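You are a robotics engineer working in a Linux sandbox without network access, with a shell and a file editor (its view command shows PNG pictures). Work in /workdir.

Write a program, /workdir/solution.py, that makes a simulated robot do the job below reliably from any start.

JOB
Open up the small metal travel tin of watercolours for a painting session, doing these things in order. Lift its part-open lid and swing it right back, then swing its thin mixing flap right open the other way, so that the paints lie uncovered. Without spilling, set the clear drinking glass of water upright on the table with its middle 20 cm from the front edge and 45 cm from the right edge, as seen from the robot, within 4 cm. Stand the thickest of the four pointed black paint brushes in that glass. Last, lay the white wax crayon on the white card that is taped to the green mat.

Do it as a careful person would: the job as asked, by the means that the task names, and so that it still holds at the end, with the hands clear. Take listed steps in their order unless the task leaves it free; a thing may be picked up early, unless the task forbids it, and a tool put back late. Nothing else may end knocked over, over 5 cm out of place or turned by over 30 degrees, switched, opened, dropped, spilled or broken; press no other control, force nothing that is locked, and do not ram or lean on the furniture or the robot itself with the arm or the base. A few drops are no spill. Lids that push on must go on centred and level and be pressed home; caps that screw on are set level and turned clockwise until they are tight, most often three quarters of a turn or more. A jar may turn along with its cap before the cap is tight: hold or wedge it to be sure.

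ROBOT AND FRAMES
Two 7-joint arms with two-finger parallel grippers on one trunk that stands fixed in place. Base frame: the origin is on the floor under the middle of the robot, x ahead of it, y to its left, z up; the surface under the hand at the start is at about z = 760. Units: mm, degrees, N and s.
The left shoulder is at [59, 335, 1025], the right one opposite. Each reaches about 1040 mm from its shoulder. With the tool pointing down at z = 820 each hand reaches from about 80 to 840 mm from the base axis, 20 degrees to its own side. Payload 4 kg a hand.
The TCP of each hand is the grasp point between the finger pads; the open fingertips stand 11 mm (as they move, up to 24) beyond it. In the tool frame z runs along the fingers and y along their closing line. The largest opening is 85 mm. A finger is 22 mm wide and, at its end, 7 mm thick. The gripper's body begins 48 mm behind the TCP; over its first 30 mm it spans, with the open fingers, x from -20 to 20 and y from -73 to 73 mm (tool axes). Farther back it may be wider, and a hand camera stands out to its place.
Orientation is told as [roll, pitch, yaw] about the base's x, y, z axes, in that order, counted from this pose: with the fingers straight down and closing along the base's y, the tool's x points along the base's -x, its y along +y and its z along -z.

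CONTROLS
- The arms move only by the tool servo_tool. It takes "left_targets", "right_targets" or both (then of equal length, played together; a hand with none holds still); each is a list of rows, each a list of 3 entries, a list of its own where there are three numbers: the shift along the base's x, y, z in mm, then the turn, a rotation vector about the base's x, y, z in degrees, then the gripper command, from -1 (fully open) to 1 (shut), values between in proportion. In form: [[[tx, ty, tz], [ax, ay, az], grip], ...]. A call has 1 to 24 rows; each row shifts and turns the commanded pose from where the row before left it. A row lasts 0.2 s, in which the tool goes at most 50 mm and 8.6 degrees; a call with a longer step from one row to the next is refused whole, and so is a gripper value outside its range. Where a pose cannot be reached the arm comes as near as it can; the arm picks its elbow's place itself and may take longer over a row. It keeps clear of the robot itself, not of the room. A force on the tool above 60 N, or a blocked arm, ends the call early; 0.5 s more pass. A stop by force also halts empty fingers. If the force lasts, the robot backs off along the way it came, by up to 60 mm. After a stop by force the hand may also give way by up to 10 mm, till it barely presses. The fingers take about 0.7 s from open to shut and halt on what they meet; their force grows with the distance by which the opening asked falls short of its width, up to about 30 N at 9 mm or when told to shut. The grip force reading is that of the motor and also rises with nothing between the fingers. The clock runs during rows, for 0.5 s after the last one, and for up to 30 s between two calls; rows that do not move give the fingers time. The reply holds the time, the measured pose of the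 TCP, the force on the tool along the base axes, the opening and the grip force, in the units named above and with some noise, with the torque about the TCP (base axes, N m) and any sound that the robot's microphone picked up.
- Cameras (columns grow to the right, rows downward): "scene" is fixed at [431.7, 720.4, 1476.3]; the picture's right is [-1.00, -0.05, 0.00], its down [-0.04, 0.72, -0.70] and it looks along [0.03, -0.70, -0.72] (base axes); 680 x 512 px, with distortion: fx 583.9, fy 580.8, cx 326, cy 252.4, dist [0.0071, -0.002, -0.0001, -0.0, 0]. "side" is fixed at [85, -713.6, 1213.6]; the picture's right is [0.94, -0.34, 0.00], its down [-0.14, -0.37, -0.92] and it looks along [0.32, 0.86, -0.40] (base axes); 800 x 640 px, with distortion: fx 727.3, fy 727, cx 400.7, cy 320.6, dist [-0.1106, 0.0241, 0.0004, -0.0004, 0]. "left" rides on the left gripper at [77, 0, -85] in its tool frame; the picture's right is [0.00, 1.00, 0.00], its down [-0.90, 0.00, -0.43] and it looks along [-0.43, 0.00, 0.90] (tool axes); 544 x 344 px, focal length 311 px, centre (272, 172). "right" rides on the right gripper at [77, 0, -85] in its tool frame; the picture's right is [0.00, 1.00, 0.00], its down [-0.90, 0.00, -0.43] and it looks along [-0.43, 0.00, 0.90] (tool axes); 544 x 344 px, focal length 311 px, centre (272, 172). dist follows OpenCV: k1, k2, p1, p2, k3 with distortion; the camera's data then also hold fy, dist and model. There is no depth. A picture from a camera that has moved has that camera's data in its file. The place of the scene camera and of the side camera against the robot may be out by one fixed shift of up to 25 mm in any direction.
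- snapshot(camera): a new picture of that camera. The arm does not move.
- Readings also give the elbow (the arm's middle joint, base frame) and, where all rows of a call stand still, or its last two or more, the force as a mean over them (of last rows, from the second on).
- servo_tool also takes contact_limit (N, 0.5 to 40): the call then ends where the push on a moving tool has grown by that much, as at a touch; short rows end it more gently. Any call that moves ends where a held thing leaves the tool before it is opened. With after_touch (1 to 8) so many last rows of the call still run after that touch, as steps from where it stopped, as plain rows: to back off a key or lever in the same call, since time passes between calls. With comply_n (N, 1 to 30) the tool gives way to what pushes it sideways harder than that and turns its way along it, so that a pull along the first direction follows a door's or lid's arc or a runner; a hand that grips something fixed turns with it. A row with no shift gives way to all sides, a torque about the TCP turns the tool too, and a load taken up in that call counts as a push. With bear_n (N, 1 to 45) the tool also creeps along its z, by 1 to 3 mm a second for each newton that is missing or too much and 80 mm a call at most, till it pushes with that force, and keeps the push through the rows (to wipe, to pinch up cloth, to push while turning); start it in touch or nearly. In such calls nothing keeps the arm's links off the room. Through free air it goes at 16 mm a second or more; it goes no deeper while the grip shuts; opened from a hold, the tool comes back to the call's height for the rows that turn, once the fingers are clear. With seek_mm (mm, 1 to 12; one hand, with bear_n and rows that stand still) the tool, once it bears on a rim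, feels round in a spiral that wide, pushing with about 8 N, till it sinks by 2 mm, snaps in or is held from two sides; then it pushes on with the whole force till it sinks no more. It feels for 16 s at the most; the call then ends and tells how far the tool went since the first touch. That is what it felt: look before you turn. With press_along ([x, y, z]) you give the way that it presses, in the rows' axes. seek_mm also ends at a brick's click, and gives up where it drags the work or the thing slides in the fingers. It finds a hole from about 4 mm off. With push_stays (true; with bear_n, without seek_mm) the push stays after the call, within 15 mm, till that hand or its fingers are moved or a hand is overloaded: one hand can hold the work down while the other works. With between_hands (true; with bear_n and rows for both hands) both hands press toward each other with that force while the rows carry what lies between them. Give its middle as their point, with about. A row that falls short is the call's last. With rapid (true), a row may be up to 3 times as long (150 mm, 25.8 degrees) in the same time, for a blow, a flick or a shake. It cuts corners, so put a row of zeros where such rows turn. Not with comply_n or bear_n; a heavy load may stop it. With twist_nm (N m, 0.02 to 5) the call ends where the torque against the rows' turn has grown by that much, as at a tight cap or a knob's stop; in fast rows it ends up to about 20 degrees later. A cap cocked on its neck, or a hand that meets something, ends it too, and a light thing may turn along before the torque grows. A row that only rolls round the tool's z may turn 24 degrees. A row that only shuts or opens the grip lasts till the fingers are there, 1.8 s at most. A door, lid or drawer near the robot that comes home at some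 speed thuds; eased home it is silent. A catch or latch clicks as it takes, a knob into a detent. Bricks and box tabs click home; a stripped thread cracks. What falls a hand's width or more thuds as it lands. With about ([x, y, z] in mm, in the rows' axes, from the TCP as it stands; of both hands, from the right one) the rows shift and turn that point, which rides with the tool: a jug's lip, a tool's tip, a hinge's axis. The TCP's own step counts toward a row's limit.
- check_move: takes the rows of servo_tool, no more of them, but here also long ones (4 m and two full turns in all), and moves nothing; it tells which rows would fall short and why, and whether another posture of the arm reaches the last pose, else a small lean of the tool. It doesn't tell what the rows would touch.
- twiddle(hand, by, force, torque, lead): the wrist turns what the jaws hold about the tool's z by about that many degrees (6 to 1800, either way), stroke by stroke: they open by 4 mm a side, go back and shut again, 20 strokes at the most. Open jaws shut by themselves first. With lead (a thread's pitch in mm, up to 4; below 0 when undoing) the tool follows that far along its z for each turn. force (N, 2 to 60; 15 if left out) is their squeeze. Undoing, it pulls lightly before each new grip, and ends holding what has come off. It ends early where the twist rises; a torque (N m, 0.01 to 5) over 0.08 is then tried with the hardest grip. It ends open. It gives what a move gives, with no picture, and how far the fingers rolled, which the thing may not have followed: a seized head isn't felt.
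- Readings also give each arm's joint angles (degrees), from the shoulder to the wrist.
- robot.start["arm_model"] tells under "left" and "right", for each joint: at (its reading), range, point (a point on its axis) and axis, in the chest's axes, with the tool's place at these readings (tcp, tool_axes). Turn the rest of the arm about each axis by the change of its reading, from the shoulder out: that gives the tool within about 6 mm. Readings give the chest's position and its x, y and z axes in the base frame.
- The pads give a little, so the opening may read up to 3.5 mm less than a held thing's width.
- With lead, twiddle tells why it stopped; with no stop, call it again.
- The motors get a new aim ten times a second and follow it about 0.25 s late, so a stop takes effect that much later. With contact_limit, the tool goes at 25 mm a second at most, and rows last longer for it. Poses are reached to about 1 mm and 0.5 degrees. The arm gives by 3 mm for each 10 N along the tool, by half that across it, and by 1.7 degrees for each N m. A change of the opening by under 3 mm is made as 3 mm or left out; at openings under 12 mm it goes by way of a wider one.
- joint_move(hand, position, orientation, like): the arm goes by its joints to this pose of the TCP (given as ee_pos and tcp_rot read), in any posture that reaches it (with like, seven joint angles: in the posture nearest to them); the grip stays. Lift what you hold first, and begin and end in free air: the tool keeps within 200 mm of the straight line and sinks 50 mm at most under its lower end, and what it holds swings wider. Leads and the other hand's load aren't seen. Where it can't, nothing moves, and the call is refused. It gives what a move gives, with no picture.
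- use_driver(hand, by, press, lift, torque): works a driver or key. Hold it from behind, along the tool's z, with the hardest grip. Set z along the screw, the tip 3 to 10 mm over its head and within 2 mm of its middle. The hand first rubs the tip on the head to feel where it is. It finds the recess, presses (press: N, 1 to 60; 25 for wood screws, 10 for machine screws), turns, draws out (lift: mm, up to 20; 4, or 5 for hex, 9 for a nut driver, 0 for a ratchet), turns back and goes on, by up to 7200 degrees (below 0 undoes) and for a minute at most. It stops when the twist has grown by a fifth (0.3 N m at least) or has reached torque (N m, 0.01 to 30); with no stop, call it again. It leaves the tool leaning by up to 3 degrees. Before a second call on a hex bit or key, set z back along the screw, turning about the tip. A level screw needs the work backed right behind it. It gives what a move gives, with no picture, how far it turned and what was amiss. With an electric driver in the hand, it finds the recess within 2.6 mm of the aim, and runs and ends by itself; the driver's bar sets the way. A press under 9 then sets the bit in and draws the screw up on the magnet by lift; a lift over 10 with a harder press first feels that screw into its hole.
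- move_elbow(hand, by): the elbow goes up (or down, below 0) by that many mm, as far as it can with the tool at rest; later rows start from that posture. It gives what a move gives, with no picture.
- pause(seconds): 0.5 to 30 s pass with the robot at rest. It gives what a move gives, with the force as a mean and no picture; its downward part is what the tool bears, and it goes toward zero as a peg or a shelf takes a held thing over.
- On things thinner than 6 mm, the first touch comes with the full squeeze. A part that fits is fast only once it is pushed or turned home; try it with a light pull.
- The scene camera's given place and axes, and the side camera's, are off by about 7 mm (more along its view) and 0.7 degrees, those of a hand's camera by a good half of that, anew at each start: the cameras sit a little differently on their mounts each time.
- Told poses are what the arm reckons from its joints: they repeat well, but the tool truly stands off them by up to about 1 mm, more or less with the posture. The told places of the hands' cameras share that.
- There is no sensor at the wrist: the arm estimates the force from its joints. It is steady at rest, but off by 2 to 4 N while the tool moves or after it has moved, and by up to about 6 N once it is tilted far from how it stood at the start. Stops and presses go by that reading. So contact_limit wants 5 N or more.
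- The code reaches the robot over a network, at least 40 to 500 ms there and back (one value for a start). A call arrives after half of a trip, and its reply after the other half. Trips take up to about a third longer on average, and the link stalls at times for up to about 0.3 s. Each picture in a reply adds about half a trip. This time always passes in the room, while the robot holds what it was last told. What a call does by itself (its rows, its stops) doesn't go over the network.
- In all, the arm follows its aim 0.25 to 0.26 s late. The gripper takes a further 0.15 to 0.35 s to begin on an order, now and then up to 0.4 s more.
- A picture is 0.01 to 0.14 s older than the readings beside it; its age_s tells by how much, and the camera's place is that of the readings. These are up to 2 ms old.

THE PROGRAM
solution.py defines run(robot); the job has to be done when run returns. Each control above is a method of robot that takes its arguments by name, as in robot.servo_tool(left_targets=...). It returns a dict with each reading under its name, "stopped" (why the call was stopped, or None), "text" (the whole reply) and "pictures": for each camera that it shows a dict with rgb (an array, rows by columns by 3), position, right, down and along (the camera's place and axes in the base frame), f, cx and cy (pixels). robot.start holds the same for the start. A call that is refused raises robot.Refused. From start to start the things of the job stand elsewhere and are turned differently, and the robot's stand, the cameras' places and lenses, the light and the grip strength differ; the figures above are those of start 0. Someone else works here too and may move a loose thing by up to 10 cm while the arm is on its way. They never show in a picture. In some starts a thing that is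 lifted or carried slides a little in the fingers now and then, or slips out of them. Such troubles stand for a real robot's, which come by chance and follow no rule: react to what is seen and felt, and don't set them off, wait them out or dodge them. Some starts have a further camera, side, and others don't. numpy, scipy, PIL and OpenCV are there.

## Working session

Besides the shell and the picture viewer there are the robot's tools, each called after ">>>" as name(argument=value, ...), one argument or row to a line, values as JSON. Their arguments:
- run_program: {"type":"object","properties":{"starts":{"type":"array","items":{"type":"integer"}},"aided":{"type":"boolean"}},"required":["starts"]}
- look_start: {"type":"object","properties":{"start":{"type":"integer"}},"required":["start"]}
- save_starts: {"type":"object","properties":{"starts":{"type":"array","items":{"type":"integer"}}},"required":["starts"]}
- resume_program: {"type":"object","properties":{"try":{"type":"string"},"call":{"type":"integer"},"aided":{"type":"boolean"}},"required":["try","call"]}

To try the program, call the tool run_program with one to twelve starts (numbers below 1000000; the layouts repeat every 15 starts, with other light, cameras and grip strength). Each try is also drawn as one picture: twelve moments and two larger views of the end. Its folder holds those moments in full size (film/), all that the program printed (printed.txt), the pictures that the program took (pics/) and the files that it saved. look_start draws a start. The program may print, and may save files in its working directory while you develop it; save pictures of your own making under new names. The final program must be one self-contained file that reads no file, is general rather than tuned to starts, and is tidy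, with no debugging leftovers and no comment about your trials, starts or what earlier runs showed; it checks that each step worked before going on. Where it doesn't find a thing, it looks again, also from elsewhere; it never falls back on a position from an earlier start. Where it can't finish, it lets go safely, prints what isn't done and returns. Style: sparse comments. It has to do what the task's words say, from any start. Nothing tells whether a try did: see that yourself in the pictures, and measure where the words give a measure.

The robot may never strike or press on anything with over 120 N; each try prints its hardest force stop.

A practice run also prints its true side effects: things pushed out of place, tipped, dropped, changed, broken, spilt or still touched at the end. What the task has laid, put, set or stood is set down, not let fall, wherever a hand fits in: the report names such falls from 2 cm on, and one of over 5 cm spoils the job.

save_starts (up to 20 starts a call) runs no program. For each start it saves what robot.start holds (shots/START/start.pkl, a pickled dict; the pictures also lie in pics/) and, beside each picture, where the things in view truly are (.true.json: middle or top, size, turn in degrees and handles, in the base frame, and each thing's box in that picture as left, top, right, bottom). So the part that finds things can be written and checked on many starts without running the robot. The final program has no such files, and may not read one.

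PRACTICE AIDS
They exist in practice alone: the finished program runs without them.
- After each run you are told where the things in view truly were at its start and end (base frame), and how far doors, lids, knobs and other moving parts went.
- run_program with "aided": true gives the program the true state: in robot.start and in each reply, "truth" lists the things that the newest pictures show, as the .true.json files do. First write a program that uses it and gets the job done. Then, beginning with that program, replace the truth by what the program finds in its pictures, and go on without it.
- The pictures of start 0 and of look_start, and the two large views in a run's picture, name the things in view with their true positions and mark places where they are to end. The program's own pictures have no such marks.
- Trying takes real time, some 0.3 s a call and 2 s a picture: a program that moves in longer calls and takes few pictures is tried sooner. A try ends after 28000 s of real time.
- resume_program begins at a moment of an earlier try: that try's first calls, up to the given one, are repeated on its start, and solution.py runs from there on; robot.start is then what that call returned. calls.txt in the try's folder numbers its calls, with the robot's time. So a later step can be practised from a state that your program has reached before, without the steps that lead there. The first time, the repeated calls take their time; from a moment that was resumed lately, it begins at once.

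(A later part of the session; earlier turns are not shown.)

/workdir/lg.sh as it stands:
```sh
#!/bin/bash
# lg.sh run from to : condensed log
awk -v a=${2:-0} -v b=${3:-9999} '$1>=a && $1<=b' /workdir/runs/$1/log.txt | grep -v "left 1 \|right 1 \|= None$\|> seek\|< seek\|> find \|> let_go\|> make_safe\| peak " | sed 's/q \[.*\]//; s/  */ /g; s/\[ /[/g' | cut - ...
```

>>> run_program(
  starts=[45,46,47,48,49,50,51,52,53,54,55,56],
)

```text
start 45: the program ran to its end; ended at 277 s after 196 calls; force stops 0; side effects: none; picture: runs/013_start45/film.png
truly, at the start (base frame, mm): watercolour tin lid middle [711.0, 61.0, 809.0], turned to 70.0 degrees (shut 0.0, open 180.0); mixing flap middle [649.0, 73.0, 804.0], turned to 85.0 degrees (shut 0.0, open 180.0); brush glass middle [381.0, -238.0, 806.0], turned 127.0 degrees; front of the craft table top [405.0, 250.0, 760.0], turned -90.0 degrees; thick paint brush middle [304.0, -29.0, 766.0], turned -87.0 degrees; brush glass top [381.0, -238.0, 772.0], turned 127.0 degrees; white wax crayon middle [472.0, 290.0, 764.0], turned -120.0 degrees; watercolour card middle [747.0, 296.0, 764.0], turned -76.0 degrees; roll of paper tape middle [595.0, -260.0, 766.0], turned -90.0 degrees; colour swatch card middle [380.0, -350.0, 760.0], turned -90.0 degrees; heat tool switch middle [719.0, -353.0, 815.0], slid to 0.0 (shut 0.0, open 12.0); craft heat tool middle [700.0, -350.0, 786.0], turned 170.0 degrees; bottom-edge tape strip middle [679.0, 280.0, 764.0], turned -76.0 degrees; brown paint pan middle [655.0, 23.0, 766.0], turned -101.0 degrees; crimson paint pan middle [673.0, 117.0, 766.0], turned -101.0 degrees; dark indigo paint pan middle [658.0, 39.0, 766.0], turned -101.0 degrees
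truly, at the end (base frame, mm): watercolour tin lid middle [749.0, 53.0, 764.0], turned to 180.0 degrees (shut 0.0, open 180.0); mixing flap middle [618.0, 79.0, 771.0], turned to 180.0 degrees (shut 0.0, open 180.0); brush glass middle [472.0, -46.0, 806.0], turned 128.0 degrees; front of the craft table top [405.0, 250.0, 760.0], turned -90.0 degrees; thick paint brush middle [459.0, -80.0, 862.0], turned 65.0 degrees; brush glass top [472.0, -46.0, 772.0], turned 128.0 degrees; white wax crayon middle [746.0, 295.0, 768.0], turned -76.0 degrees; watercolour card middle [747.0, 296.0, 764.0], turned -76.0 degrees; colour swatch card middle [380.0, -350.0, 760.0], turned -90.0 degrees; roll of paper tape middle [595.0, -260.0, 766.0], turned -90.0 degrees; fine paint brush middle [672.0, 473.0, 763.0], turned 4.0 degrees
truly, parts that move: watercolour tin lid turns from 0 (shut) to 180 (open) degrees: 70 at the start, 70 to 180 on the way, 180 at the end; mixing flap turns from 0 (shut) to 180 (open) degrees: 85 at the start, 85 to 180 on the way, 180 at the end; heat tool switch slides from 0 (shut) to 12 (open) mm: 0 at the start, 0 to 0 on the way, 0 at the end; pan clip slides from 0 (shut) to 1 (open) mm: -0.1 at the start, -0.1 to -0.1 on the way, -0.1 at the end
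277 All done.

start 46: the program ran to its end; ended at 284 s after 190 calls; force stops 0; side effects: none; picture: runs/013_start46/film.png
truly, at the start (base frame, mm): watercolour tin lid middle [761.0, 61.0, 809.0], turned to 70.0 degrees (shut 0.0, open 180.0); mixing flap middle [699.0, 73.0, 804.0], turned to 85.0 degrees (shut 0.0, open 180.0); brush glass middle [571.0, -16.0, 806.0], turned 78.0 degrees; front of the craft table top [455.0, 250.0, 760.0], turned -90.0 degrees; thick paint brush middle [555.0, 217.0, 766.0], turned -104.0 degrees; brush glass top [571.0, -16.0, 772.0], turned 78.0 degrees; white wax crayon middle [418.0, 159.0, 764.0], turned -9.0 degrees; watercolour card middle [797.0, 296.0, 764.0], turned -76.0 degrees; roll of paper tape middle [645.0, -260.0, 766.0], turned -90.0 degrees; brown paint pan middle [705.0, 23.0, 766.0], turned -101.0 degrees; dark indigo paint pan middle [708.0, 39.0, 766.0], turned -101.0 degrees; pink paint pan middle [711.0, 55.0, 766.0], turned -101.0 degrees; dark green paint pan middle [740.0, 18.0, 766.0], turned -101.0 degrees; red paint pan middle [743.0, 38.0, 766.0], turned -101.0 degrees; bottom-edge tape strip middle [729.0, 280.0, 764.0], turned -76.0 degrees; watercolour tin middle [731.0, 67.0, 766.0], turned -101.0 degrees
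truly, at the end (base frame, mm): watercolour tin lid middle [799.0, 54.0, 764.0], turned to 180.0 degrees (shut 0.0, open 180.0); mixing flap middle [668.0, 79.0, 771.0], turned to 180.0 degrees (shut 0.0, open 180.0); brush glass middle [519.0, -46.0, 806.0], turned 78.0 degrees; front of the craft table top [455.0, 250.0, 760.0], turned -90.0 degrees; thick paint brush middle [506.0, -80.0, 862.0], turned 67.0 degrees; brush glass top [519.0, -46.0, 772.0], turned 78.0 degrees; white wax crayon middle [795.0, 297.0, 768.0], turned -76.0 degrees; watercolour card middle [797.0, 296.0, 764.0], turned -76.0 degrees; colour swatch card middle [430.0, -350.0, 760.0], turned -90.0 degrees
truly, parts that move: watercolour tin lid turns from 0 (shut) to 180 (open) degrees: 70 at the start, 70 to 180 on the way, 180 at the end; mixing flap turns from 0 (shut) to 180 (open) degrees: 85 at the start, 85 to 180 on the way, 180 at the end; heat tool switch slides from 0 (shut) to 12 (open) mm: 0 at the start, 0 to 0 on the way, 0 at the end; pan clip slides from 0 (shut) to 1 (open) mm: -0.1 at the start, -0.1 to -0.1 on the way, -0.1 at the end
284 All done.

start 47: the program ran to its end; ended at 354 s after 230 calls; force stops 0; side effects: none; picture: runs/013_start47/film.png
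truly, at the start (base frame, mm): watercolour tin lid middle [711.0, 11.0, 809.0], turned to 70.0 degrees (shut 0.0, open 180.0); mixing flap middle [649.0, 23.0, 804.0], turned to 85.0 degrees (shut 0.0, open 180.0); brush glass middle [481.0, -194.0, 806.0], turned -167.0 degrees; front of the craft table top [405.0, 200.0, 760.0], turned -90.0 degrees; thick paint brush middle [445.0, 244.0, 766.0], turned -8.0 degrees; brush glass top [481.0, -194.0, 772.0], turned -167.0 degrees; white wax crayon middle [459.0, 39.0, 764.0], turned -144.0 degrees; watercolour card middle [747.0, 246.0, 764.0], turned -76.0 degrees; roll of paper tape middle [595.0, -310.0, 766.0], turned -90.0 degrees; bottom-edge tape strip middle [679.0, 230.0, 764.0], turned -76.0 degrees; colour swatch card middle [380.0, -400.0, 760.0], turned -90.0 degrees; fine paint brush middle [672.0, 423.0, 763.0], turned 4.0 degrees; left-edge tape strip middle [736.0, 299.0, 764.0], turned -167.0 degrees; thin paint brush middle [692.0, 415.0, 764.0], turned 7.0 degrees; large craft mat middle [743.0, 237.0, 761.0], turned -88.0 degrees; small craft mat middle [749.0, 246.0, 762.0], turned -76.0 degrees
truly, at the end (base frame, mm): watercolour tin lid middle [749.0, 3.0, 764.0], turned to 180.0 degrees (shut 0.0, open 180.0); mixing flap middle [618.0, 29.0, 771.0], turned to 180.0 degrees (shut 0.0, open 180.0); brush glass middle [472.0, -96.0, 806.0], turned -167.0 degrees; front of the craft table top [405.0, 200.0, 760.0], turned -90.0 degrees; thick paint brush middle [455.0, -128.0, 862.0], turned 61.0 degrees; brush glass top [472.0, -96.0, 772.0], turned -167.0 degrees; white wax crayon middle [745.0, 245.0, 768.0], turned -76.0 degrees; watercolour card middle [747.0, 246.0, 764.0],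 turned -76.0 degrees; colour swatch card middle [380.0, -400.0, 760.0], turned -90.0 degrees; roll of paper tape middle [595.0, -310.0, 766.0], turned -90.0 degrees; fine paint brush middle [672.0, 423.0, 763.0], turned 4.0 degrees; heat tool switch middle [719.0, -403.0, 815.0], slid to 0.0 (shut 0.0, open 12.0)
truly, parts that move: watercolour tin lid turns from 0 (shut) to 180 (open) degrees: 70 at the start, 70 to 180 on the way, 180 at the end; mixing flap turns from 0 (shut) to 180 (open) degrees: 85 at the start, 85 to 180 on the way, 180 at the end; heat tool switch slides from 0 (shut) to 12 (open) mm: 0 at the start, 0 to 0 on the way, 0 at the end; pan clip slides from 0 (shut) to 1 (open) mm: -0.1 at the start, -0.1 to -0.1 on the way, -0.1 at the end
221 the crayon is no longer where it was
354 All done.

start 48: the program ran to its end; ended at 307 s after 219 calls; force stops 0; side effects: none; picture: runs/013_start48/film.png
truly, at the start (base frame, mm): watercolour tin lid middle [711.0, -39.0, 809.0], turned to 70.0 degrees (shut 0.0, open 180.0); mixing flap middle [649.0, -27.0, 804.0], turned to 85.0 degrees (shut 0.0, open 180.0); brush glass middle [447.0, -253.0, 806.0], turned 168.0 degrees; front of the craft table top [405.0, 150.0, 760.0], turned -90.0 degrees; thick paint brush middle [416.0, 183.0, 766.0], turned 152.0 degrees; brush glass top [447.0, -253.0, 772.0], turned 168.0 degrees; white wax crayon middle [445.0, 327.0, 764.0], turned 70.0 degrees; watercolour card middle [747.0, 196.0, 764.0], turned -76.0 degrees; roll of paper tape middle [595.0, -360.0, 766.0], turned -90.0 degrees; brown paint pan middle [655.0, -77.0, 766.0], turned -101.0 degrees; dark indigo paint pan middle [658.0, -61.0, 766.0], turned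 -101.0 degrees; dark green paint pan middle [690.0, -82.0, 766.0], turned -101.0 degrees; pink paint pan middle [661.0, -45.0, 766.0], turned -101.0 degrees; red paint pan middle [693.0, -62.0, 766.0], turned -101.0 degrees; orange pan of yellow paint middle [665.0, -22.0, 766.0], turned -101.0 degrees; watercolour tin middle [681.0, -33.0, 766.0], turned -101.0 degrees
truly, at the end (base frame, mm): watercolour tin lid middle [749.0, -46.0, 764.0], turned to 180.0 degrees (shut 0.0, open 180.0); mixing flap middle [618.0, -21.0, 771.0], turned to 180.0 degrees (shut 0.0, open 180.0); brush glass middle [469.0, -147.0, 806.0], turned 175.0 degrees; front of the craft table top [405.0, 150.0, 760.0], turned -90.0 degrees; thick paint brush middle [448.0, -177.0, 862.0], turned 58.0 degrees; brush glass top [469.0, -147.0, 772.0], turned 175.0 degrees; white wax crayon middle [748.0, 196.0, 768.0], turned 104.0 degrees; watercolour card middle [747.0, 196.0, 764.0], turned -76.0 degrees; colour swatch card middle [380.0, -450.0, 760.0], turned -90.0 degrees; roll of paper tape middle [595.0, -360.0, 766.0], turned -90.0 degrees; heat tool switch middle [719.0, -453.0, 815.0], slid to 0.0 (shut 0.0, open 12.0); practice card middle [660.0, 540.0, 760.0], turned -86.0 degrees; fine paint brush middle [672.0, 374.0, 763.0], turned 4.0 degrees
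truly, parts that move: watercolour tin lid turns from 0 (shut) to 180 (open) degrees: 70 at the start, 70 to 180 on the way, 180 at the end; mixing flap turns from 0 (shut) to 180 (open) degrees: 85 at the start, 85 to 180 on the way, 180 at the end; pan clip slides from 0 (shut) to 1 (open) mm: -0.1 at the start, -0.1 to -0.1 on the way, -0.1 at the end; heat tool switch slides from 0 (shut) to 12 (open) mm: 0 at the start, 0 to 0 on the way, 0 at the end
216 stopped in row 17 (left hand): the held thing left the tool; t
307 All done.

start 49: the program ran to its end; ended at 324 s after 226 calls; force stops 0; side effects: none; picture: runs/013_start49/film.png
truly, at the start (base frame, mm): watercolour tin lid middle [761.0, 11.0, 809.0], turned to 70.0 degrees (shut 0.0, open 180.0); mixing flap middle [699.0, 23.0, 804.0], turned to 85.0 degrees (shut 0.0, open 180.0); brush glass middle [552.0, -455.0, 806.0], turned -23.0 degrees; front of the craft table top [455.0, 200.0, 760.0], turned -90.0 degrees; thick paint brush middle [415.0, -140.0, 766.0], turned -86.0 degrees; brush glass top [552.0, -455.0, 772.0], turned -23.0 degrees; white wax crayon middle [346.0, 308.0, 764.0], turned -111.0 degrees; watercolour card middle [797.0, 246.0, 764.0], turned -76.0 degrees; bottom-edge tape strip middle [729.0, 230.0, 764.0], turned -76.0 degrees; colour swatch card middle [430.0, -400.0, 760.0], turned -90.0 degrees; crimson paint pan middle [723.0, 67.0, 766.0], turned -101.0 degrees; roll of paper tape middle [645.0, -310.0, 766.0], turned -90.0 degrees; dark violet paint pan middle [719.0, 46.0, 766.0], turned -101.0 degrees; orange pan of yellow paint middle [715.0, 27.0, 766.0], turned -101.0 degrees; pink paint pan middle [711.0, 5.0, 766.0],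 turned -101.0 degrees; large craft mat middle [793.0, 237.0, 761.0], turned -88.0 degrees
truly, at the end (base frame, mm): watercolour tin lid middle [799.0, 3.0, 764.0], turned to 180.0 degrees (shut 0.0, open 180.0); mixing flap middle [668.0, 29.0, 771.0], turned to 180.0 degrees (shut 0.0, open 180.0); brush glass middle [519.0, -96.0, 806.0], turned -24.0 degrees; front of the craft table top [455.0, 200.0, 760.0], turned -90.0 degrees; thick paint brush middle [503.0, -129.0, 862.0], turned 63.0 degrees; brush glass top [519.0, -96.0, 772.0], turned -24.0 degrees; white wax crayon middle [797.0, 243.0, 768.0], turned -78.0 degrees; watercolour card middle [797.0, 246.0, 764.0], turned -76.0 degrees; colour swatch card middle [430.0, -400.0, 760.0], turned -90.0 degrees
truly, parts that move: watercolour tin lid turns from 0 (shut) to 180 (open) degrees: 70 at the start, 70 to 180 on the way, 180 at the end; mixing flap turns from 0 (shut) to 180 (open) degrees: 85 at the start, 85 to 180 on the way, 180 at the end; pan clip slides from 0 (shut) to 1 (open) mm: -0.1 at the start, -0.1 to -0.1 on the way, -0.1 at the end; heat tool switch slides from 0 (shut) to 12 (open) mm: 0 at the start, 0 to 0 on the way, 0 at the end
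324 All done.

start 50: the program ran to its end; ended at 289 s after 208 calls; force stops 0; side effects: none; picture: runs/013_start50/film.png
truly, at the start (base frame, mm): watercolour tin lid middle [761.0, -39.0, 809.0], turned to 70.0 degrees (shut 0.0, open 180.0); mixing flap middle [699.0, -27.0, 804.0], turned to 85.0 degrees (shut 0.0, open 180.0); brush glass middle [531.0, -209.0, 806.0], turned -5.0 degrees; front of the craft table top [455.0, 150.0, 760.0], turned -90.0 degrees; thick paint brush middle [376.0, -151.0, 766.0], turned 116.0 degrees; brush glass top [531.0, -209.0, 772.0], turned -5.0 degrees; white wax crayon middle [580.0, 58.0, 764.0], turned -150.0 degrees; watercolour card middle [797.0, 196.0, 764.0], turned -76.0 degrees; roll of paper tape middle [645.0, -360.0, 766.0], turned -90.0 degrees; colour swatch card middle [430.0, -450.0, 760.0], turned -90.0 degrees; brown paint pan middle [705.0, -77.0, 766.0], turned -101.0 degrees; heat tool switch middle [769.0, -453.0, 815.0], slid to 0.0 (shut 0.0, open 12.0); dark indigo paint pan middle [708.0, -61.0, 766.0], turned -101.0 degrees; dark green paint pan middle [740.0, -82.0, 766.0], turned -101.0 degrees; pink paint pan middle [711.0, -45.0, 766.0], turned -101.0 degrees; craft heat tool middle [750.0, -450.0, 786.0], turned 170.0 degrees
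truly, at the end (base frame, mm): watercolour tin lid middle [799.0, -47.0, 764.0], turned to 180.0 degrees (shut 0.0, open 180.0); mixing flap middle [668.0, -21.0, 771.0], turned to 180.0 degrees (shut 0.0, open 180.0); brush glass middle [519.0, -148.0, 806.0], turned -4.0 degrees; front of the craft table top [455.0, 150.0, 760.0], turned -90.0 degrees; thick paint brush middle [503.0, -181.0, 862.0], turned 60.0 degrees; white wax crayon middle [794.0, 195.0, 768.0], turned -75.0 degrees; watercolour card middle [797.0, 196.0, 764.0], turned -76.0 degrees; colour swatch card middle [430.0, -450.0, 760.0], turned -90.0 degrees; roll of paper tape middle [645.0, -360.0, 766.0], turned -90.0 degrees
truly, parts that move: watercolour tin lid turns from 0 (shut) to 180 (open) degrees: 70 at the start, 70 to 180 on the way, 180 at the end; mixing flap turns from 0 (shut) to 180 (open) degrees: 85 at the start, 85 to 180 on the way, 180 at the end; heat tool switch slides from 0 (shut) to 12 (open) mm: 0 at the start, 0 to 0 on the way, 0 at the end; pan clip slides from 0 (shut) to 1 (open) mm: -0.1 at the start, -0.1 to -0.1 on the way, -0.1 at the end
289 All done.

start 51: the program ran to its end; ended at 294 s after 217 calls; force stops 0; side effects: none; picture: runs/013_start51/film.png
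truly, at the start (base frame, mm): watercolour tin lid middle [661.0, 11.0, 809.0], turned to 70.0 degrees (shut 0.0, open 180.0); mixing flap middle [599.0, 23.0, 804.0], turned to 85.0 degrees (shut 0.0, open 180.0); brush glass middle [374.0, -257.0, 806.0], turned -16.0 degrees; front of the craft table top [355.0, 200.0, 760.0], turned -90.0 degrees; thick paint brush middle [324.0, 50.0, 766.0], turned -51.0 degrees; brush glass top [374.0, -257.0, 772.0], turned -16.0 degrees; white wax crayon middle [381.0, 369.0, 764.0], turned 0.0 degrees; watercolour card middle [697.0, 246.0, 764.0], turned -76.0 degrees; bottom-edge tape strip middle [629.0, 230.0, 764.0], turned -76.0 degrees; crimson paint pan middle [623.0, 67.0, 766.0], turned -101.0 degrees; roll of paper tape middle [545.0, -310.0, 766.0], turned -90.0 degrees; dark violet paint pan middle [619.0, 46.0, 766.0], turned -101.0 degrees; orange pan of yellow paint middle [615.0, 27.0, 766.0], turned -101.0 degrees; teal paint pan middle [657.0, 59.0, 766.0], turned -101.0 degrees; large craft mat middle [693.0, 237.0, 761.0], turned -88.0 degrees; ochre paint pan middle [653.0, 39.0, 766.0], turned -101.0 degrees
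truly, at the end (base frame, mm): watercolour tin lid middle [699.0, 3.0, 764.0], turned to 180.0 degrees (shut 0.0, open 180.0); mixing flap middle [568.0, 29.0, 771.0], turned to 180.0 degrees (shut 0.0, open 180.0); brush glass middle [422.0, -98.0, 806.0], turned -16.0 degrees; front of the craft table top [355.0, 200.0, 760.0], turned -90.0 degrees; thick paint brush middle [403.0, -129.0, 862.0], turned 57.0 degrees; brush glass top [422.0, -98.0, 772.0], turned -16.0 degrees; white wax crayon middle [694.0, 247.0, 768.0], turned -77.0 degrees; watercolour card middle [697.0, 246.0, 764.0], turned -76.0 degrees; colour swatch card middle [330.0, -400.0, 760.0], turned -90.0 degrees; roll of paper tape middle [545.0, -310.0, 766.0], turned -90.0 degrees; heat tool switch middle [669.0, -403.0, 815.0], slid to 0.0 (shut 0.0, open 12.0); fine paint brush middle [622.0, 423.0, 763.0], turned 4.0 degrees; craft heat tool middle [650.0, -400.0, 786.0], turned 170.0 degrees; thin paint brush middle [642.0, 415.0, 764.0], turned 7.0 degrees; medium paint brush middle [651.0, 434.0, 765.0], turned 0.0 degrees; practice card middle [610.0, 590.0, 760.0], turned -86.0 degrees
truly, parts that move: watercolour tin lid turns from 0 (shut) to 180 (open) degrees: 70 at the start, 70 to 180 on the way, 180 at the end; mixing flap turns from 0 (shut) to 180 (open) degrees: 85 at the start, 85 to 180 on the way, 180 at the end; heat tool switch slides from 0 (shut) to 12 (open) mm: 0 at the start, 0 to 0 on the way, 0 at the end; pan clip slides from 0 (shut) to 1 (open) mm: -0.1 at the start, -0.1 to -0.1 on the way, -0.1 at the end
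155 the brush is no longer where it was
294 All done.

start 52: the program ran to its end; ended at 339 s after 220 calls; force stops 0; side effects: none; picture: runs/013_start52/film.png
truly, at the start (base frame, mm): watercolour tin lid middle [711.0, 11.0, 809.0], turned to 70.0 degrees (shut 0.0, open 180.0); mixing flap middle [649.0, 23.0, 804.0], turned to 85.0 degrees (shut 0.0, open 180.0); brush glass middle [387.0, -134.0, 806.0], turned -159.0 degrees; front of the craft table top [405.0, 200.0, 760.0], turned -90.0 degrees; thick paint brush middle [459.0, 194.0, 766.0], turned -125.0 degrees; brush glass top [387.0, -134.0, 772.0], turned -159.0 degrees; white wax crayon middle [507.0, 328.0, 764.0], turned 171.0 degrees; watercolour card middle [747.0, 246.0, 764.0], turned -76.0 degrees; roll of paper tape middle [595.0, -310.0, 766.0], turned -90.0 degrees; bottom-edge tape strip middle [679.0, 230.0, 764.0], turned -76.0 degrees; colour swatch card middle [380.0, -400.0, 760.0], turned -90.0 degrees; brown paint pan middle [655.0, -27.0, 766.0], turned -101.0 degrees; dark indigo paint pan middle [658.0, -11.0, 766.0], turned -101.0 degrees; heat tool switch middle [719.0, -403.0, 815.0], slid to 0.0 (shut 0.0, open 12.0); dark green paint pan middle [690.0, -32.0, 766.0], turned -101.0 degrees; fine paint brush middle [672.0, 423.0, 763.0], turned 4.0 degrees
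truly, at the end (base frame, mm): watercolour tin lid middle [749.0, 3.0, 764.0], turned to 180.0 degrees (shut 0.0, open 180.0); mixing flap middle [618.0, 29.0, 771.0], turned to 180.0 degrees (shut 0.0, open 180.0); brush glass middle [472.0, -96.0, 806.0], turned -159.0 degrees; front of the craft table top [405.0, 200.0, 760.0], turned -90.0 degrees; thick paint brush middle [455.0, -128.0, 862.0], turned 62.0 degrees; brush glass top [472.0, -96.0, 772.0], turned -159.0 degrees; white wax crayon middle [746.0, 244.0, 768.0], turned 103.0 degrees; watercolour card middle [747.0, 246.0, 764.0], turned -76.0 degrees; colour swatch card middle [380.0, -400.0, 760.0], turned -90.0 degrees; roll of paper tape middle [595.0, -310.0, 766.0], turned -90.0 degrees; fine paint brush middle [672.0, 423.0, 763.0], turned 4.0 degrees; heat tool switch middle [719.0, -403.0, 815.0], slid to 0.0 (shut 0.0, open 12.0)
truly, parts that move: watercolour tin lid turns from 0 (shut) to 180 (open) degrees: 70 at the start, 70 to 180 on the way, 180 at the end; mixing flap turns from 0 (shut) to 180 (open) degrees: 85 at the start, 85 to 180 on the way, 180 at the end; heat tool switch slides from 0 (shut) to 12 (open) mm: 0 at the start, 0 to 0 on the way, 0 at the end; pan clip slides from 0 (shut) to 1 (open) mm: -0.1 at the start, -0.1 to -0.1 on the way, -0.1 at the end
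181 stopped in row 8 (left hand): the held thing left the tool; th
339 All done.

start 53: the program ran to its end; ended at 402 s after 250 calls; force stops 0; side effects: none; picture: runs/013_start53/film.png
truly, at the start (base frame, mm): watercolour tin lid middle [711.0, 61.0, 809.0], turned to 70.0 degrees (shut 0.0, open 180.0); mixing flap middle [649.0, 73.0, 804.0], turned to 85.0 degrees (shut 0.0, open 180.0); brush glass middle [525.0, -78.0, 806.0], turned -96.0 degrees; front of the craft table top [405.0, 250.0, 760.0], turned -90.0 degrees; thick paint brush middle [395.0, 99.0, 766.0], turned 131.0 degrees; brush glass top [525.0, -78.0, 772.0], turned -96.0 degrees; white wax crayon middle [485.0, 452.0, 764.0], turned 90.0 degrees; watercolour card middle [747.0, 296.0, 764.0], turned -76.0 degrees; bottom-edge tape strip middle [679.0, 280.0, 764.0], turned -76.0 degrees; fine paint brush middle [672.0, 474.0, 763.0], turned 4.0 degrees; thin paint brush middle [692.0, 465.0, 764.0], turned 7.0 degrees; left-edge tape strip middle [736.0, 349.0, 764.0], turned -166.0 degrees; medium paint brush middle [701.0, 484.0, 765.0], turned 0.0 degrees; roll of paper tape middle [595.0, -260.0, 766.0], turned -90.0 degrees; narrow brush towel middle [711.0, 478.0, 760.0], its own corners [[596.0, 516.0, 760.0], [598.0, 436.0, 760.0], [827.0, 441.0, 762.0], [825.0, 520.0, 761.0]], 100% lying open; large craft mat middle [743.0, 287.0, 761.0], turned -88.0 degrees
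truly, at the end (base frame, mm): watercolour tin lid middle [749.0, 54.0, 764.0], turned to 180.0 degrees (shut 0.0, open 180.0); mixing flap middle [618.0, 79.0, 771.0], turned to 180.0 degrees (shut 0.0, open 180.0); brush glass middle [470.0, -48.0, 806.0], turned -96.0 degrees; front of the craft table top [405.0, 250.0, 760.0], turned -90.0 degrees; thick paint brush middle [455.0, -81.0, 862.0], turned 62.0 degrees; brush glass top [470.0, -48.0, 772.0], turned -96.0 degrees; white wax crayon middle [750.0, 292.0, 768.0], turned 103.0 degrees; watercolour card middle [748.0, 296.0, 764.0], turned -76.0 degrees; colour swatch card middle [380.0, -350.0, 760.0], turned -90.0 degrees; roll of paper tape middle [595.0, -260.0, 766.0], turned -90.0 degrees; fine paint brush middle [672.0, 474.0, 763.0], turned 4.0 degrees
truly, parts that move: watercolour tin lid turns from 0 (shut) to 180 (open) degrees: 70 at the start, 70 to 180 on the way, 180 at the end; mixing flap turns from 0 (shut) to 180 (open) degrees: 85 at the start, 85 to 180 on the way, 180 at the end; heat tool switch slides from 0 (shut) to 12 (open) mm: 0 at the start, 0 to 0 on the way, 0 at the end; pan clip slides from 0 (shut) to 1 (open) mm: -0.1 at the start, -0.1 to -0.1 on the way, -0.1 at the end
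174 the fingers missed the brush
402 All done.

start 54: the program ran to its end; ended at 360 s after 226 calls; force stops 0; side effects: none; picture: runs/013_start54/film.png
truly, at the start (base frame, mm): watercolour tin lid middle [661.0, 11.0, 809.0], turned to 70.0 degrees (shut 0.0, open 180.0); mixing flap middle [599.0, 23.0, 804.0], turned to 85.0 degrees (shut 0.0, open 180.0); brush glass middle [392.0, -166.0, 806.0], turned -62.0 degrees; front of the craft table top [355.0, 200.0, 760.0], turned -90.0 degrees; thick paint brush middle [462.0, 190.0, 766.0], turned 178.0 degrees; brush glass top [392.0, -166.0, 772.0], turned -62.0 degrees; white wax crayon middle [423.0, 428.0, 764.0], turned 80.0 degrees; watercolour card middle [697.0, 246.0, 764.0], turned -76.0 degrees; bottom-edge tape strip middle [629.0, 230.0, 764.0], turned -76.0 degrees; fine paint brush middle [622.0, 423.0, 763.0], turned 4.0 degrees; left-edge tape strip middle [686.0, 299.0, 764.0], turned -167.0 degrees; thin paint brush middle [642.0, 415.0, 764.0], turned 7.0 degrees; large craft mat middle [693.0, 237.0, 761.0], turned -88.0 degrees; small craft mat middle [699.0, 246.0, 762.0], turned -76.0 degrees; medium paint brush middle [651.0, 434.0, 765.0], turned 0.0 degrees; narrow brush towel middle [662.0, 428.0, 760.0], its own corners [[546.0, 466.0, 760.0], [548.0, 386.0, 760.0], [777.0, 391.0, 762.0], [775.0, 470.0, 761.0]], 100% lying open
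truly, at the end (base frame, mm): watercolour tin lid middle [699.0, 3.0, 764.0], turned to 180.0 degrees (shut 0.0, open 180.0); mixing flap middle [568.0, 29.0, 771.0], turned to 180.0 degrees (shut 0.0, open 180.0); brush glass middle [422.0, -99.0, 806.0], turned -62.0 degrees; front of the craft table top [355.0, 200.0, 760.0], turned -90.0 degrees; thick paint brush middle [404.0, -130.0, 862.0], turned 57.0 degrees; brush glass top [422.0, -99.0, 772.0], turned -62.0 degrees; white wax crayon middle [697.0, 243.0, 768.0], turned 104.0 degrees; watercolour card middle [697.0, 246.0, 764.0], turned -76.0 degrees; colour swatch card middle [330.0, -400.0, 760.0], turned -90.0 degrees; roll of paper tape middle [545.0, -310.0, 766.0], turned -90.0 degrees; heat tool switch middle [669.0, -403.0, 815.0], slid to 0.0 (shut 0.0, open 12.0); fine paint brush middle [622.0, 423.0, 763.0], turned 4.0 degrees; craft heat tool middle [650.0, -400.0, 786.0], turned 170.0 degrees; thin paint brush middle [642.0, 415.0, 764.0], turned 7.0 degrees; medium paint brush middle [651.0, 434.0, 765.0], turned 0.0 degrees; practice card middle [610.0, 590.0, 760.0], turned -86.0 degrees
truly, parts that move: watercolour tin lid turns from 0 (shut) to 180 (open) degrees: 70 at the start, 70 to 180 on the way, 180 at the end; mixing flap turns from 0 (shut) to 180 (open) degrees: 85 at the start, 85 to 180 on the way, 180 at the end; heat tool switch slides from 0 (shut) to 12 (open) mm: 0 at the start, 0 to 0 on the way, 0 at the end; pan clip slides from 0 (shut) to 1 (open) mm: -0.1 at the start, -0.1 to -0.1 on the way, -0.1 at the end
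234 the crayon is no longer where it was
360 All done.

start 55: the program ran to its end; ended at 316 s after 245 calls; force stops 0; side effects: none; picture: runs/013_start55/film.png
truly, at the start (base frame, mm): watercolour tin lid middle [661.0, -39.0, 809.0], turned to 70.0 degrees (shut 0.0, open 180.0); mixing flap middle [599.0, -27.0, 804.0], turned to 85.0 degrees (shut 0.0, open 180.0); brush glass middle [456.0, -475.0, 806.0], turned -70.0 degrees; front of the craft table top [355.0, 150.0, 760.0], turned -90.0 degrees; thick paint brush middle [440.0, 139.0, 766.0], turned -5.0 degrees; brush glass top [456.0, -475.0, 772.0], turned -70.0 degrees; white wax crayon middle [291.0, 155.0, 764.0], turned 80.0 degrees; watercolour card middle [697.0, 196.0, 764.0], turned -76.0 degrees; bottom-edge tape strip middle [629.0, 180.0, 764.0], turned -76.0 degrees; crimson paint pan middle [623.0, 17.0, 766.0], turned -101.0 degrees; large craft mat middle [693.0, 187.0, 761.0], turned -88.0 degrees; dark violet paint pan middle [619.0, -4.0, 766.0], turned -101.0 degrees; small craft mat middle [699.0, 196.0, 762.0], turned -76.0 degrees; right-edge tape strip middle [711.0, 143.0, 764.0], turned -166.0 degrees; left-edge tape strip middle [686.0, 249.0, 764.0], turned -167.0 degrees; teal paint pan middle [657.0, 9.0, 766.0], turned -101.0 degrees
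truly, at the end (base frame, mm): watercolour tin lid middle [699.0, -47.0, 764.0], turned to 180.0 degrees (shut 0.0, open 180.0); mixing flap middle [568.0, -21.0, 771.0], turned to 180.0 degrees (shut 0.0, open 180.0); brush glass middle [423.0, -150.0, 806.0], turned -73.0 degrees; front of the craft table top [355.0, 150.0, 760.0], turned -90.0 degrees; thick paint brush middle [402.0, -180.0, 861.0], turned 55.0 degrees; brush glass top [423.0, -150.0, 772.0], turned -73.0 degrees; white wax crayon middle [697.0, 192.0, 768.0], turned 103.0 degrees; watercolour card middle [697.0, 196.0, 764.0], turned -76.0 degrees; colour swatch card middle [330.0, -450.0, 760.0], turned -90.0 degrees; roll of paper tape middle [545.0, -360.0, 766.0], turned -90.0 degrees; heat tool switch middle [669.0, -453.0, 815.0], slid to 0.0 (shut 0.0, open 12.0); fine paint brush middle [622.0, 373.0, 763.0], turned 4.0 degrees; practice card middle [610.0, 540.0, 760.0], turned -86.0 degrees; craft heat tool middle [650.0, -450.0, 786.0], turned 170.0 degrees; thin paint brush middle [642.0, 365.0, 764.0], turned 7.0 degrees; medium paint brush middle [651.0, 384.0, 765.0], turned 0.0 degrees
truly, parts that move: watercolour tin lid turns from 0 (shut) to 180 (open) degrees: 70 at the start, 70 to 180 on the way, 180 at the end; mixing flap turns from 0 (shut) to 180 (open) degrees: 85 at the start, 85 to 180 on the way, 180 at the end; pan clip slides from 0 (shut) to 1 (open) mm: -0.1 at the start, -0.1 to -0.1 on the way, -0.1 at the end; heat tool switch slides from 0 (shut) to 12 (open) mm: 0 at the start, 0 to 0 on the way, 0 at the end
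111 the glass has slid in the fingers
229 the crayon is no longer where it was
316 All done.

start 56: the program ran to its end; ended at 273 s after 192 calls; force stops 0; side effects: none; picture: runs/013_start56/film.png
truly, at the start (base frame, mm): watercolour tin lid middle [711.0, -39.0, 809.0], turned to 70.0 degrees (shut 0.0, open 180.0); mixing flap middle [649.0, -27.0, 804.0], turned to 85.0 degrees (shut 0.0, open 180.0); brush glass middle [429.0, -176.0, 806.0], turned -16.0 degrees; front of the craft table top [405.0, 150.0, 760.0], turned -90.0 degrees; thick paint brush middle [474.0, 101.0, 766.0], turned -90.0 degrees; brush glass top [429.0, -176.0, 772.0], turned -16.0 degrees; white wax crayon middle [454.0, 286.0, 764.0], turned -159.0 degrees; watercolour card middle [747.0, 196.0, 764.0], turned -76.0 degrees; brown paint pan middle [655.0, -77.0, 766.0], turned -101.0 degrees; dark indigo paint pan middle [658.0, -61.0, 766.0], turned -101.0 degrees; roll of paper tape middle [595.0, -360.0, 766.0], turned -90.0 degrees; pink paint pan middle [661.0, -45.0, 766.0], turned -101.0 degrees; dark green paint pan middle [690.0, -82.0, 766.0], turned -101.0 degrees; red paint pan middle [693.0, -62.0, 766.0], turned -101.0 degrees; orange pan of yellow paint middle [665.0, -23.0, 766.0], turned -101.0 degrees; watercolour tin middle [681.0, -33.0, 766.0], turned -101.0 degrees
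truly, at the end (base frame, mm): watercolour tin lid middle [749.0, -47.0, 764.0], turned to 180.0 degrees (shut 0.0, open 180.0); mixing flap middle [618.0, -21.0, 771.0], turned to 180.0 degrees (shut 0.0, open 180.0); brush glass middle [471.0, -146.0, 806.0], turned -15.0 degrees; front of the craft table top [405.0, 150.0, 760.0], turned -90.0 degrees; thick paint brush middle [452.0, -178.0, 862.0], turned 58.0 degrees; brush glass top [471.0, -146.0, 772.0], turned -15.0 degrees; white wax crayon middle [745.0, 194.0, 768.0], turned -77.0 degrees; watercolour card middle [747.0, 196.0, 764.0], turned -76.0 degrees; colour swatch card middle [380.0, -450.0, 760.0], turned -90.0 degrees; roll of paper tape middle [595.0, -360.0, 766.0], turned -90.0 degrees; heat tool switch middle [719.0, -453.0, 815.0], slid to 0.0 (shut 0.0, open 12.0); practice card middle [660.0, 540.0, 760.0], turned -86.0 degrees
truly, parts that move: watercolour tin lid turns from 0 (shut) to 180 (open) degrees: 70 at the start, 70 to 180 on the way, 180 at the end; mixing flap turns from 0 (shut) to 180 (open) degrees: 85 at the start, 85 to 180 on the way, 180 at the end; pan clip slides from 0 (shut) to 1 (open) mm: -0.1 at the start, -0.1 to -0.1 on the way, -0.1 at the end; heat tool switch slides from 0 (shut) to 12 (open) mm: 0 at the start, 0 to 0 on the way, 0 at the end
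273 All done.
```

```bash
cd /workdir && ./lg.sh 013_start53 160 215 120| grep -v "rim_near\|find_glass\|can_go"; echo; sed -n '/> take_glass/,/< place_glass/p' runs/013_start48/log.txt | grep "peak\|right [0-9]\|rim_near" | sed 's/q \[.*\]//; s/  */ /g' | cut -c1-110
```

```text
 160.7 pic 31
 160.7 spots [(40, 22)]
 162.9 left 6 [385.1 106.7 1012.6 145. 16.6 0.2] F [0.5 0.3 1.3] w 85.3 
 163.8 pic 32
 163.8 refine brush (0.84 (394.9 101.0 131.0))
 163.8 < find = (394.9 101.0 131.0)
 163.8 > move_aside (. brush (394.9 101.0 131.0))
 163.8 > pick (. (brush 0 0 0 29.0) left [394.9 101. 786.1 131. 0. 0. ] (394.9 101.0 131.0))
 166.2 left 5 [394.8 101.4 1010.1 130.7 0.1 0.2] F [0.5 2.6 0.9] w 85.3 
 170.0 left 7 [394.1 101. 811.4 131.3 -0.3 -0.2] F [2.5 1.4 0.6] w 29.2 
 172.5 left 9 [395.6 100.9 786.2 130.8 0.2 -0.3] F [1.9 0.8 0.2] w 29.2 
 173.8 ! pick Trouble('the fingers missed the brush')
 173.8 ! move_aside Trouble('the fingers missed the brush')
 173.8 ! stand_brush Trouble('the fingers missed the brush')
 173.8 PRINT Trouble: the fingers missed the brush
 177.9 left 10 [395.3 100.8 1010.4 130.8 0.2 -0.3] F [1.2 0. 1.8] w 9.9 
 179.7 > stand_brush (.)
 181.6 left 6 [443.5 -22.4 1008.1 136.8 21.9 0.3] F [1.9 1.7 -0.5] w 9.9 
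 184.4 pic 33
 184.4 spots [(40, 21)]
 186.7 left 6 [383.8 107.8 1012. 144.9 16.3 0. ] F [2.6 -1.5 -0.2] w 85.3 
 187.6 pic 34
 187.6 refine brush (0.00 (394.9 101.0 131.0))
 187.6 search brush ((0.10 (292.9 250.6 282.4)) (0.09 (343.5 138.3 487.0)) (0.01 (312.4 198.8 289.4)))
 187.6 search brush ((0.75 (340.4 123.5 127.6)) (0.29 (236.2 53.1 69.0)) (0.12 (323.1 164.4 128.2)))
 190.8 left 4 [359.4 108.7 1021.2 142.7 8.5 -0.2] F [1.3 -0.4 -0.5] w 85.3 
 191.7 pic 35
 191.7 refine brush (0.76 (340.3 124.5 128.0))
 191.7 < find = (340.3 124.5 128.0)
 191.7 > move_aside (. brush (340.3 124.5 128.0))
 191.7 > pick (. (brush 0 0 0 29.0) left [340.3 124.5 786.1 128. 0. 0. ] (340.3 124.5 128.0))
 194.0 left 5 [340.2 124.2 1009.7 128.2 -0.3 0.3] F [2.4 -0.2 0.6] w 85.3 
 197.8 left 7 [339.7 125. 810.5 128.1 0. -0.3] F [1.8 0.6 1.3] w 29.2 
 200.3 left 9 [340.1 123.3 786.1 128.1 0.1 0.2] F [-0.8 1.1 0. ] w 29.2 
 203.1 left 3 [340.4 124.7 816.4 128.2 -0.3 -0.2] F [1.5 0.5 -0.5] w 11.2 
 203.1 > lay (. (brush 0 0 0 29.0) left [340.3 124.5 786.1 83. 0. 0. ] (340.3 124.5 83.0))
 203.1 > low_way (. brush left ([340.3 124.5 812.1 83. 0. 0. ]))
 203.1 < low_way = ([340.4 124.6 815.1 114.6 -0.2 -0.1] [340.3 124.5 812.1 83. 0. 0. ])
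 203.1 > carry (. brush left ([340.4 124.6 815.1 114.6 -0.2 -0.1] [340.3 124.5 812.1 83. 0. 0. ]))
 205.2 left 7 [341.2 124.7 811.9 82.8 0.5 0. ] F [0.8 -0.5 -0.3] w 11.2 
 208.4 left 12 [340.3 124.5 788.8 83. 0.3 0.1] F [0.5 0.9 1.1] w 11.2 stopped in row 12 (left hand): the force on the to
 211.4 left 4 [341. 124.5 824.1 83. 0.3 0.1] F [0.6 -0.3 0.9] w 29.2 
 213.8 left 8 [340.2 124.9 1009.9 82.9 0.3 0. ] F [1.1 1. 0.7] w 29.2 
 213.8 < stand_brush = False
 213.8 > stand_brush (.)

 99.2 right 8 [ 448.2 -253.2 875.1 -155.5 -0.1 0. ] F [2.4 0.9 1.7] w 85.1 
 100.0 peak 0.50
 100.0 < rim_near (. [ 448. -253. 760.] 12) = [ 448.5 -253. 760. ]
 103.9 right 16 [ 447.8 -253.1 829.9 -154.9 -0.1 0. ] F [ 2.1 -0.6 -0.9] w 85.1 
 104.7 peak 0.55
 104.7 < rim_near (. [ 448.5 -253. 760. ] 6) = [ 449. -252. 760.]
 106.5 right 1 [ 448.2 -253.3 830.5 -154.9 -0.1 -0.1] F [ 2.5 -0.3 -0.3] w 79.4 
 107.9 right 4 [ 448.2 -253.9 850.7 -154.9 0.1 0.4] F [ 0.8 0.8 -3.2] w 79.4 
 108.7 peak 0.58
 108.7 < rim_near (. [ 447.9 -253.5 850. ] 8 20.0) = [ 448.9 -252. 760. ]
 110.1 right 3 [ 455.6 -220.7 851. -154.8 -0.1 -0.2] F [ 1.9 1.5 -2.6] w 79.4 
 110.9 peak 0.56
 110.9 < rim_near (. [ 455.6 -221. 851.3] 8 20.0) = [ 456.1 -220.5 760. ]
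 113.0 right 7 [ 473.3 -144.8 852. -154.8 0. -0.1] F [ 2.5 -1.7 7.2] w 78.7 
 114.3 right 10 [ 473.3 -144.6 852. -154.8 0. -0.1] F [ 2.9 -0.2 2.1] w 78.7 stopped in row 3 (right hand): th
 115.5 right 10 [ 473.3 -144.6 852. -154.8 0. -0.1] F [3.1 0.3 1.6] w 78.7 stopped in row 3 (right hand): the 
 116.6 right 1 [ 473.3 -144.6 851.9 -154.8 0. -0.1] F [3.2 0.5 1.3] w 85.1 
 118.0 right 4 [ 472.9 -144.4 887.1 -154.9 0. -0.2] F [ 2.3 0.9 -0.8] w 85.1 
 119.8 right 6 [ 472.8 -144.4 1009.9 -154.8 0.1 -0.2] F [ 1.6 -0.1 0.4] w 85.1 
```

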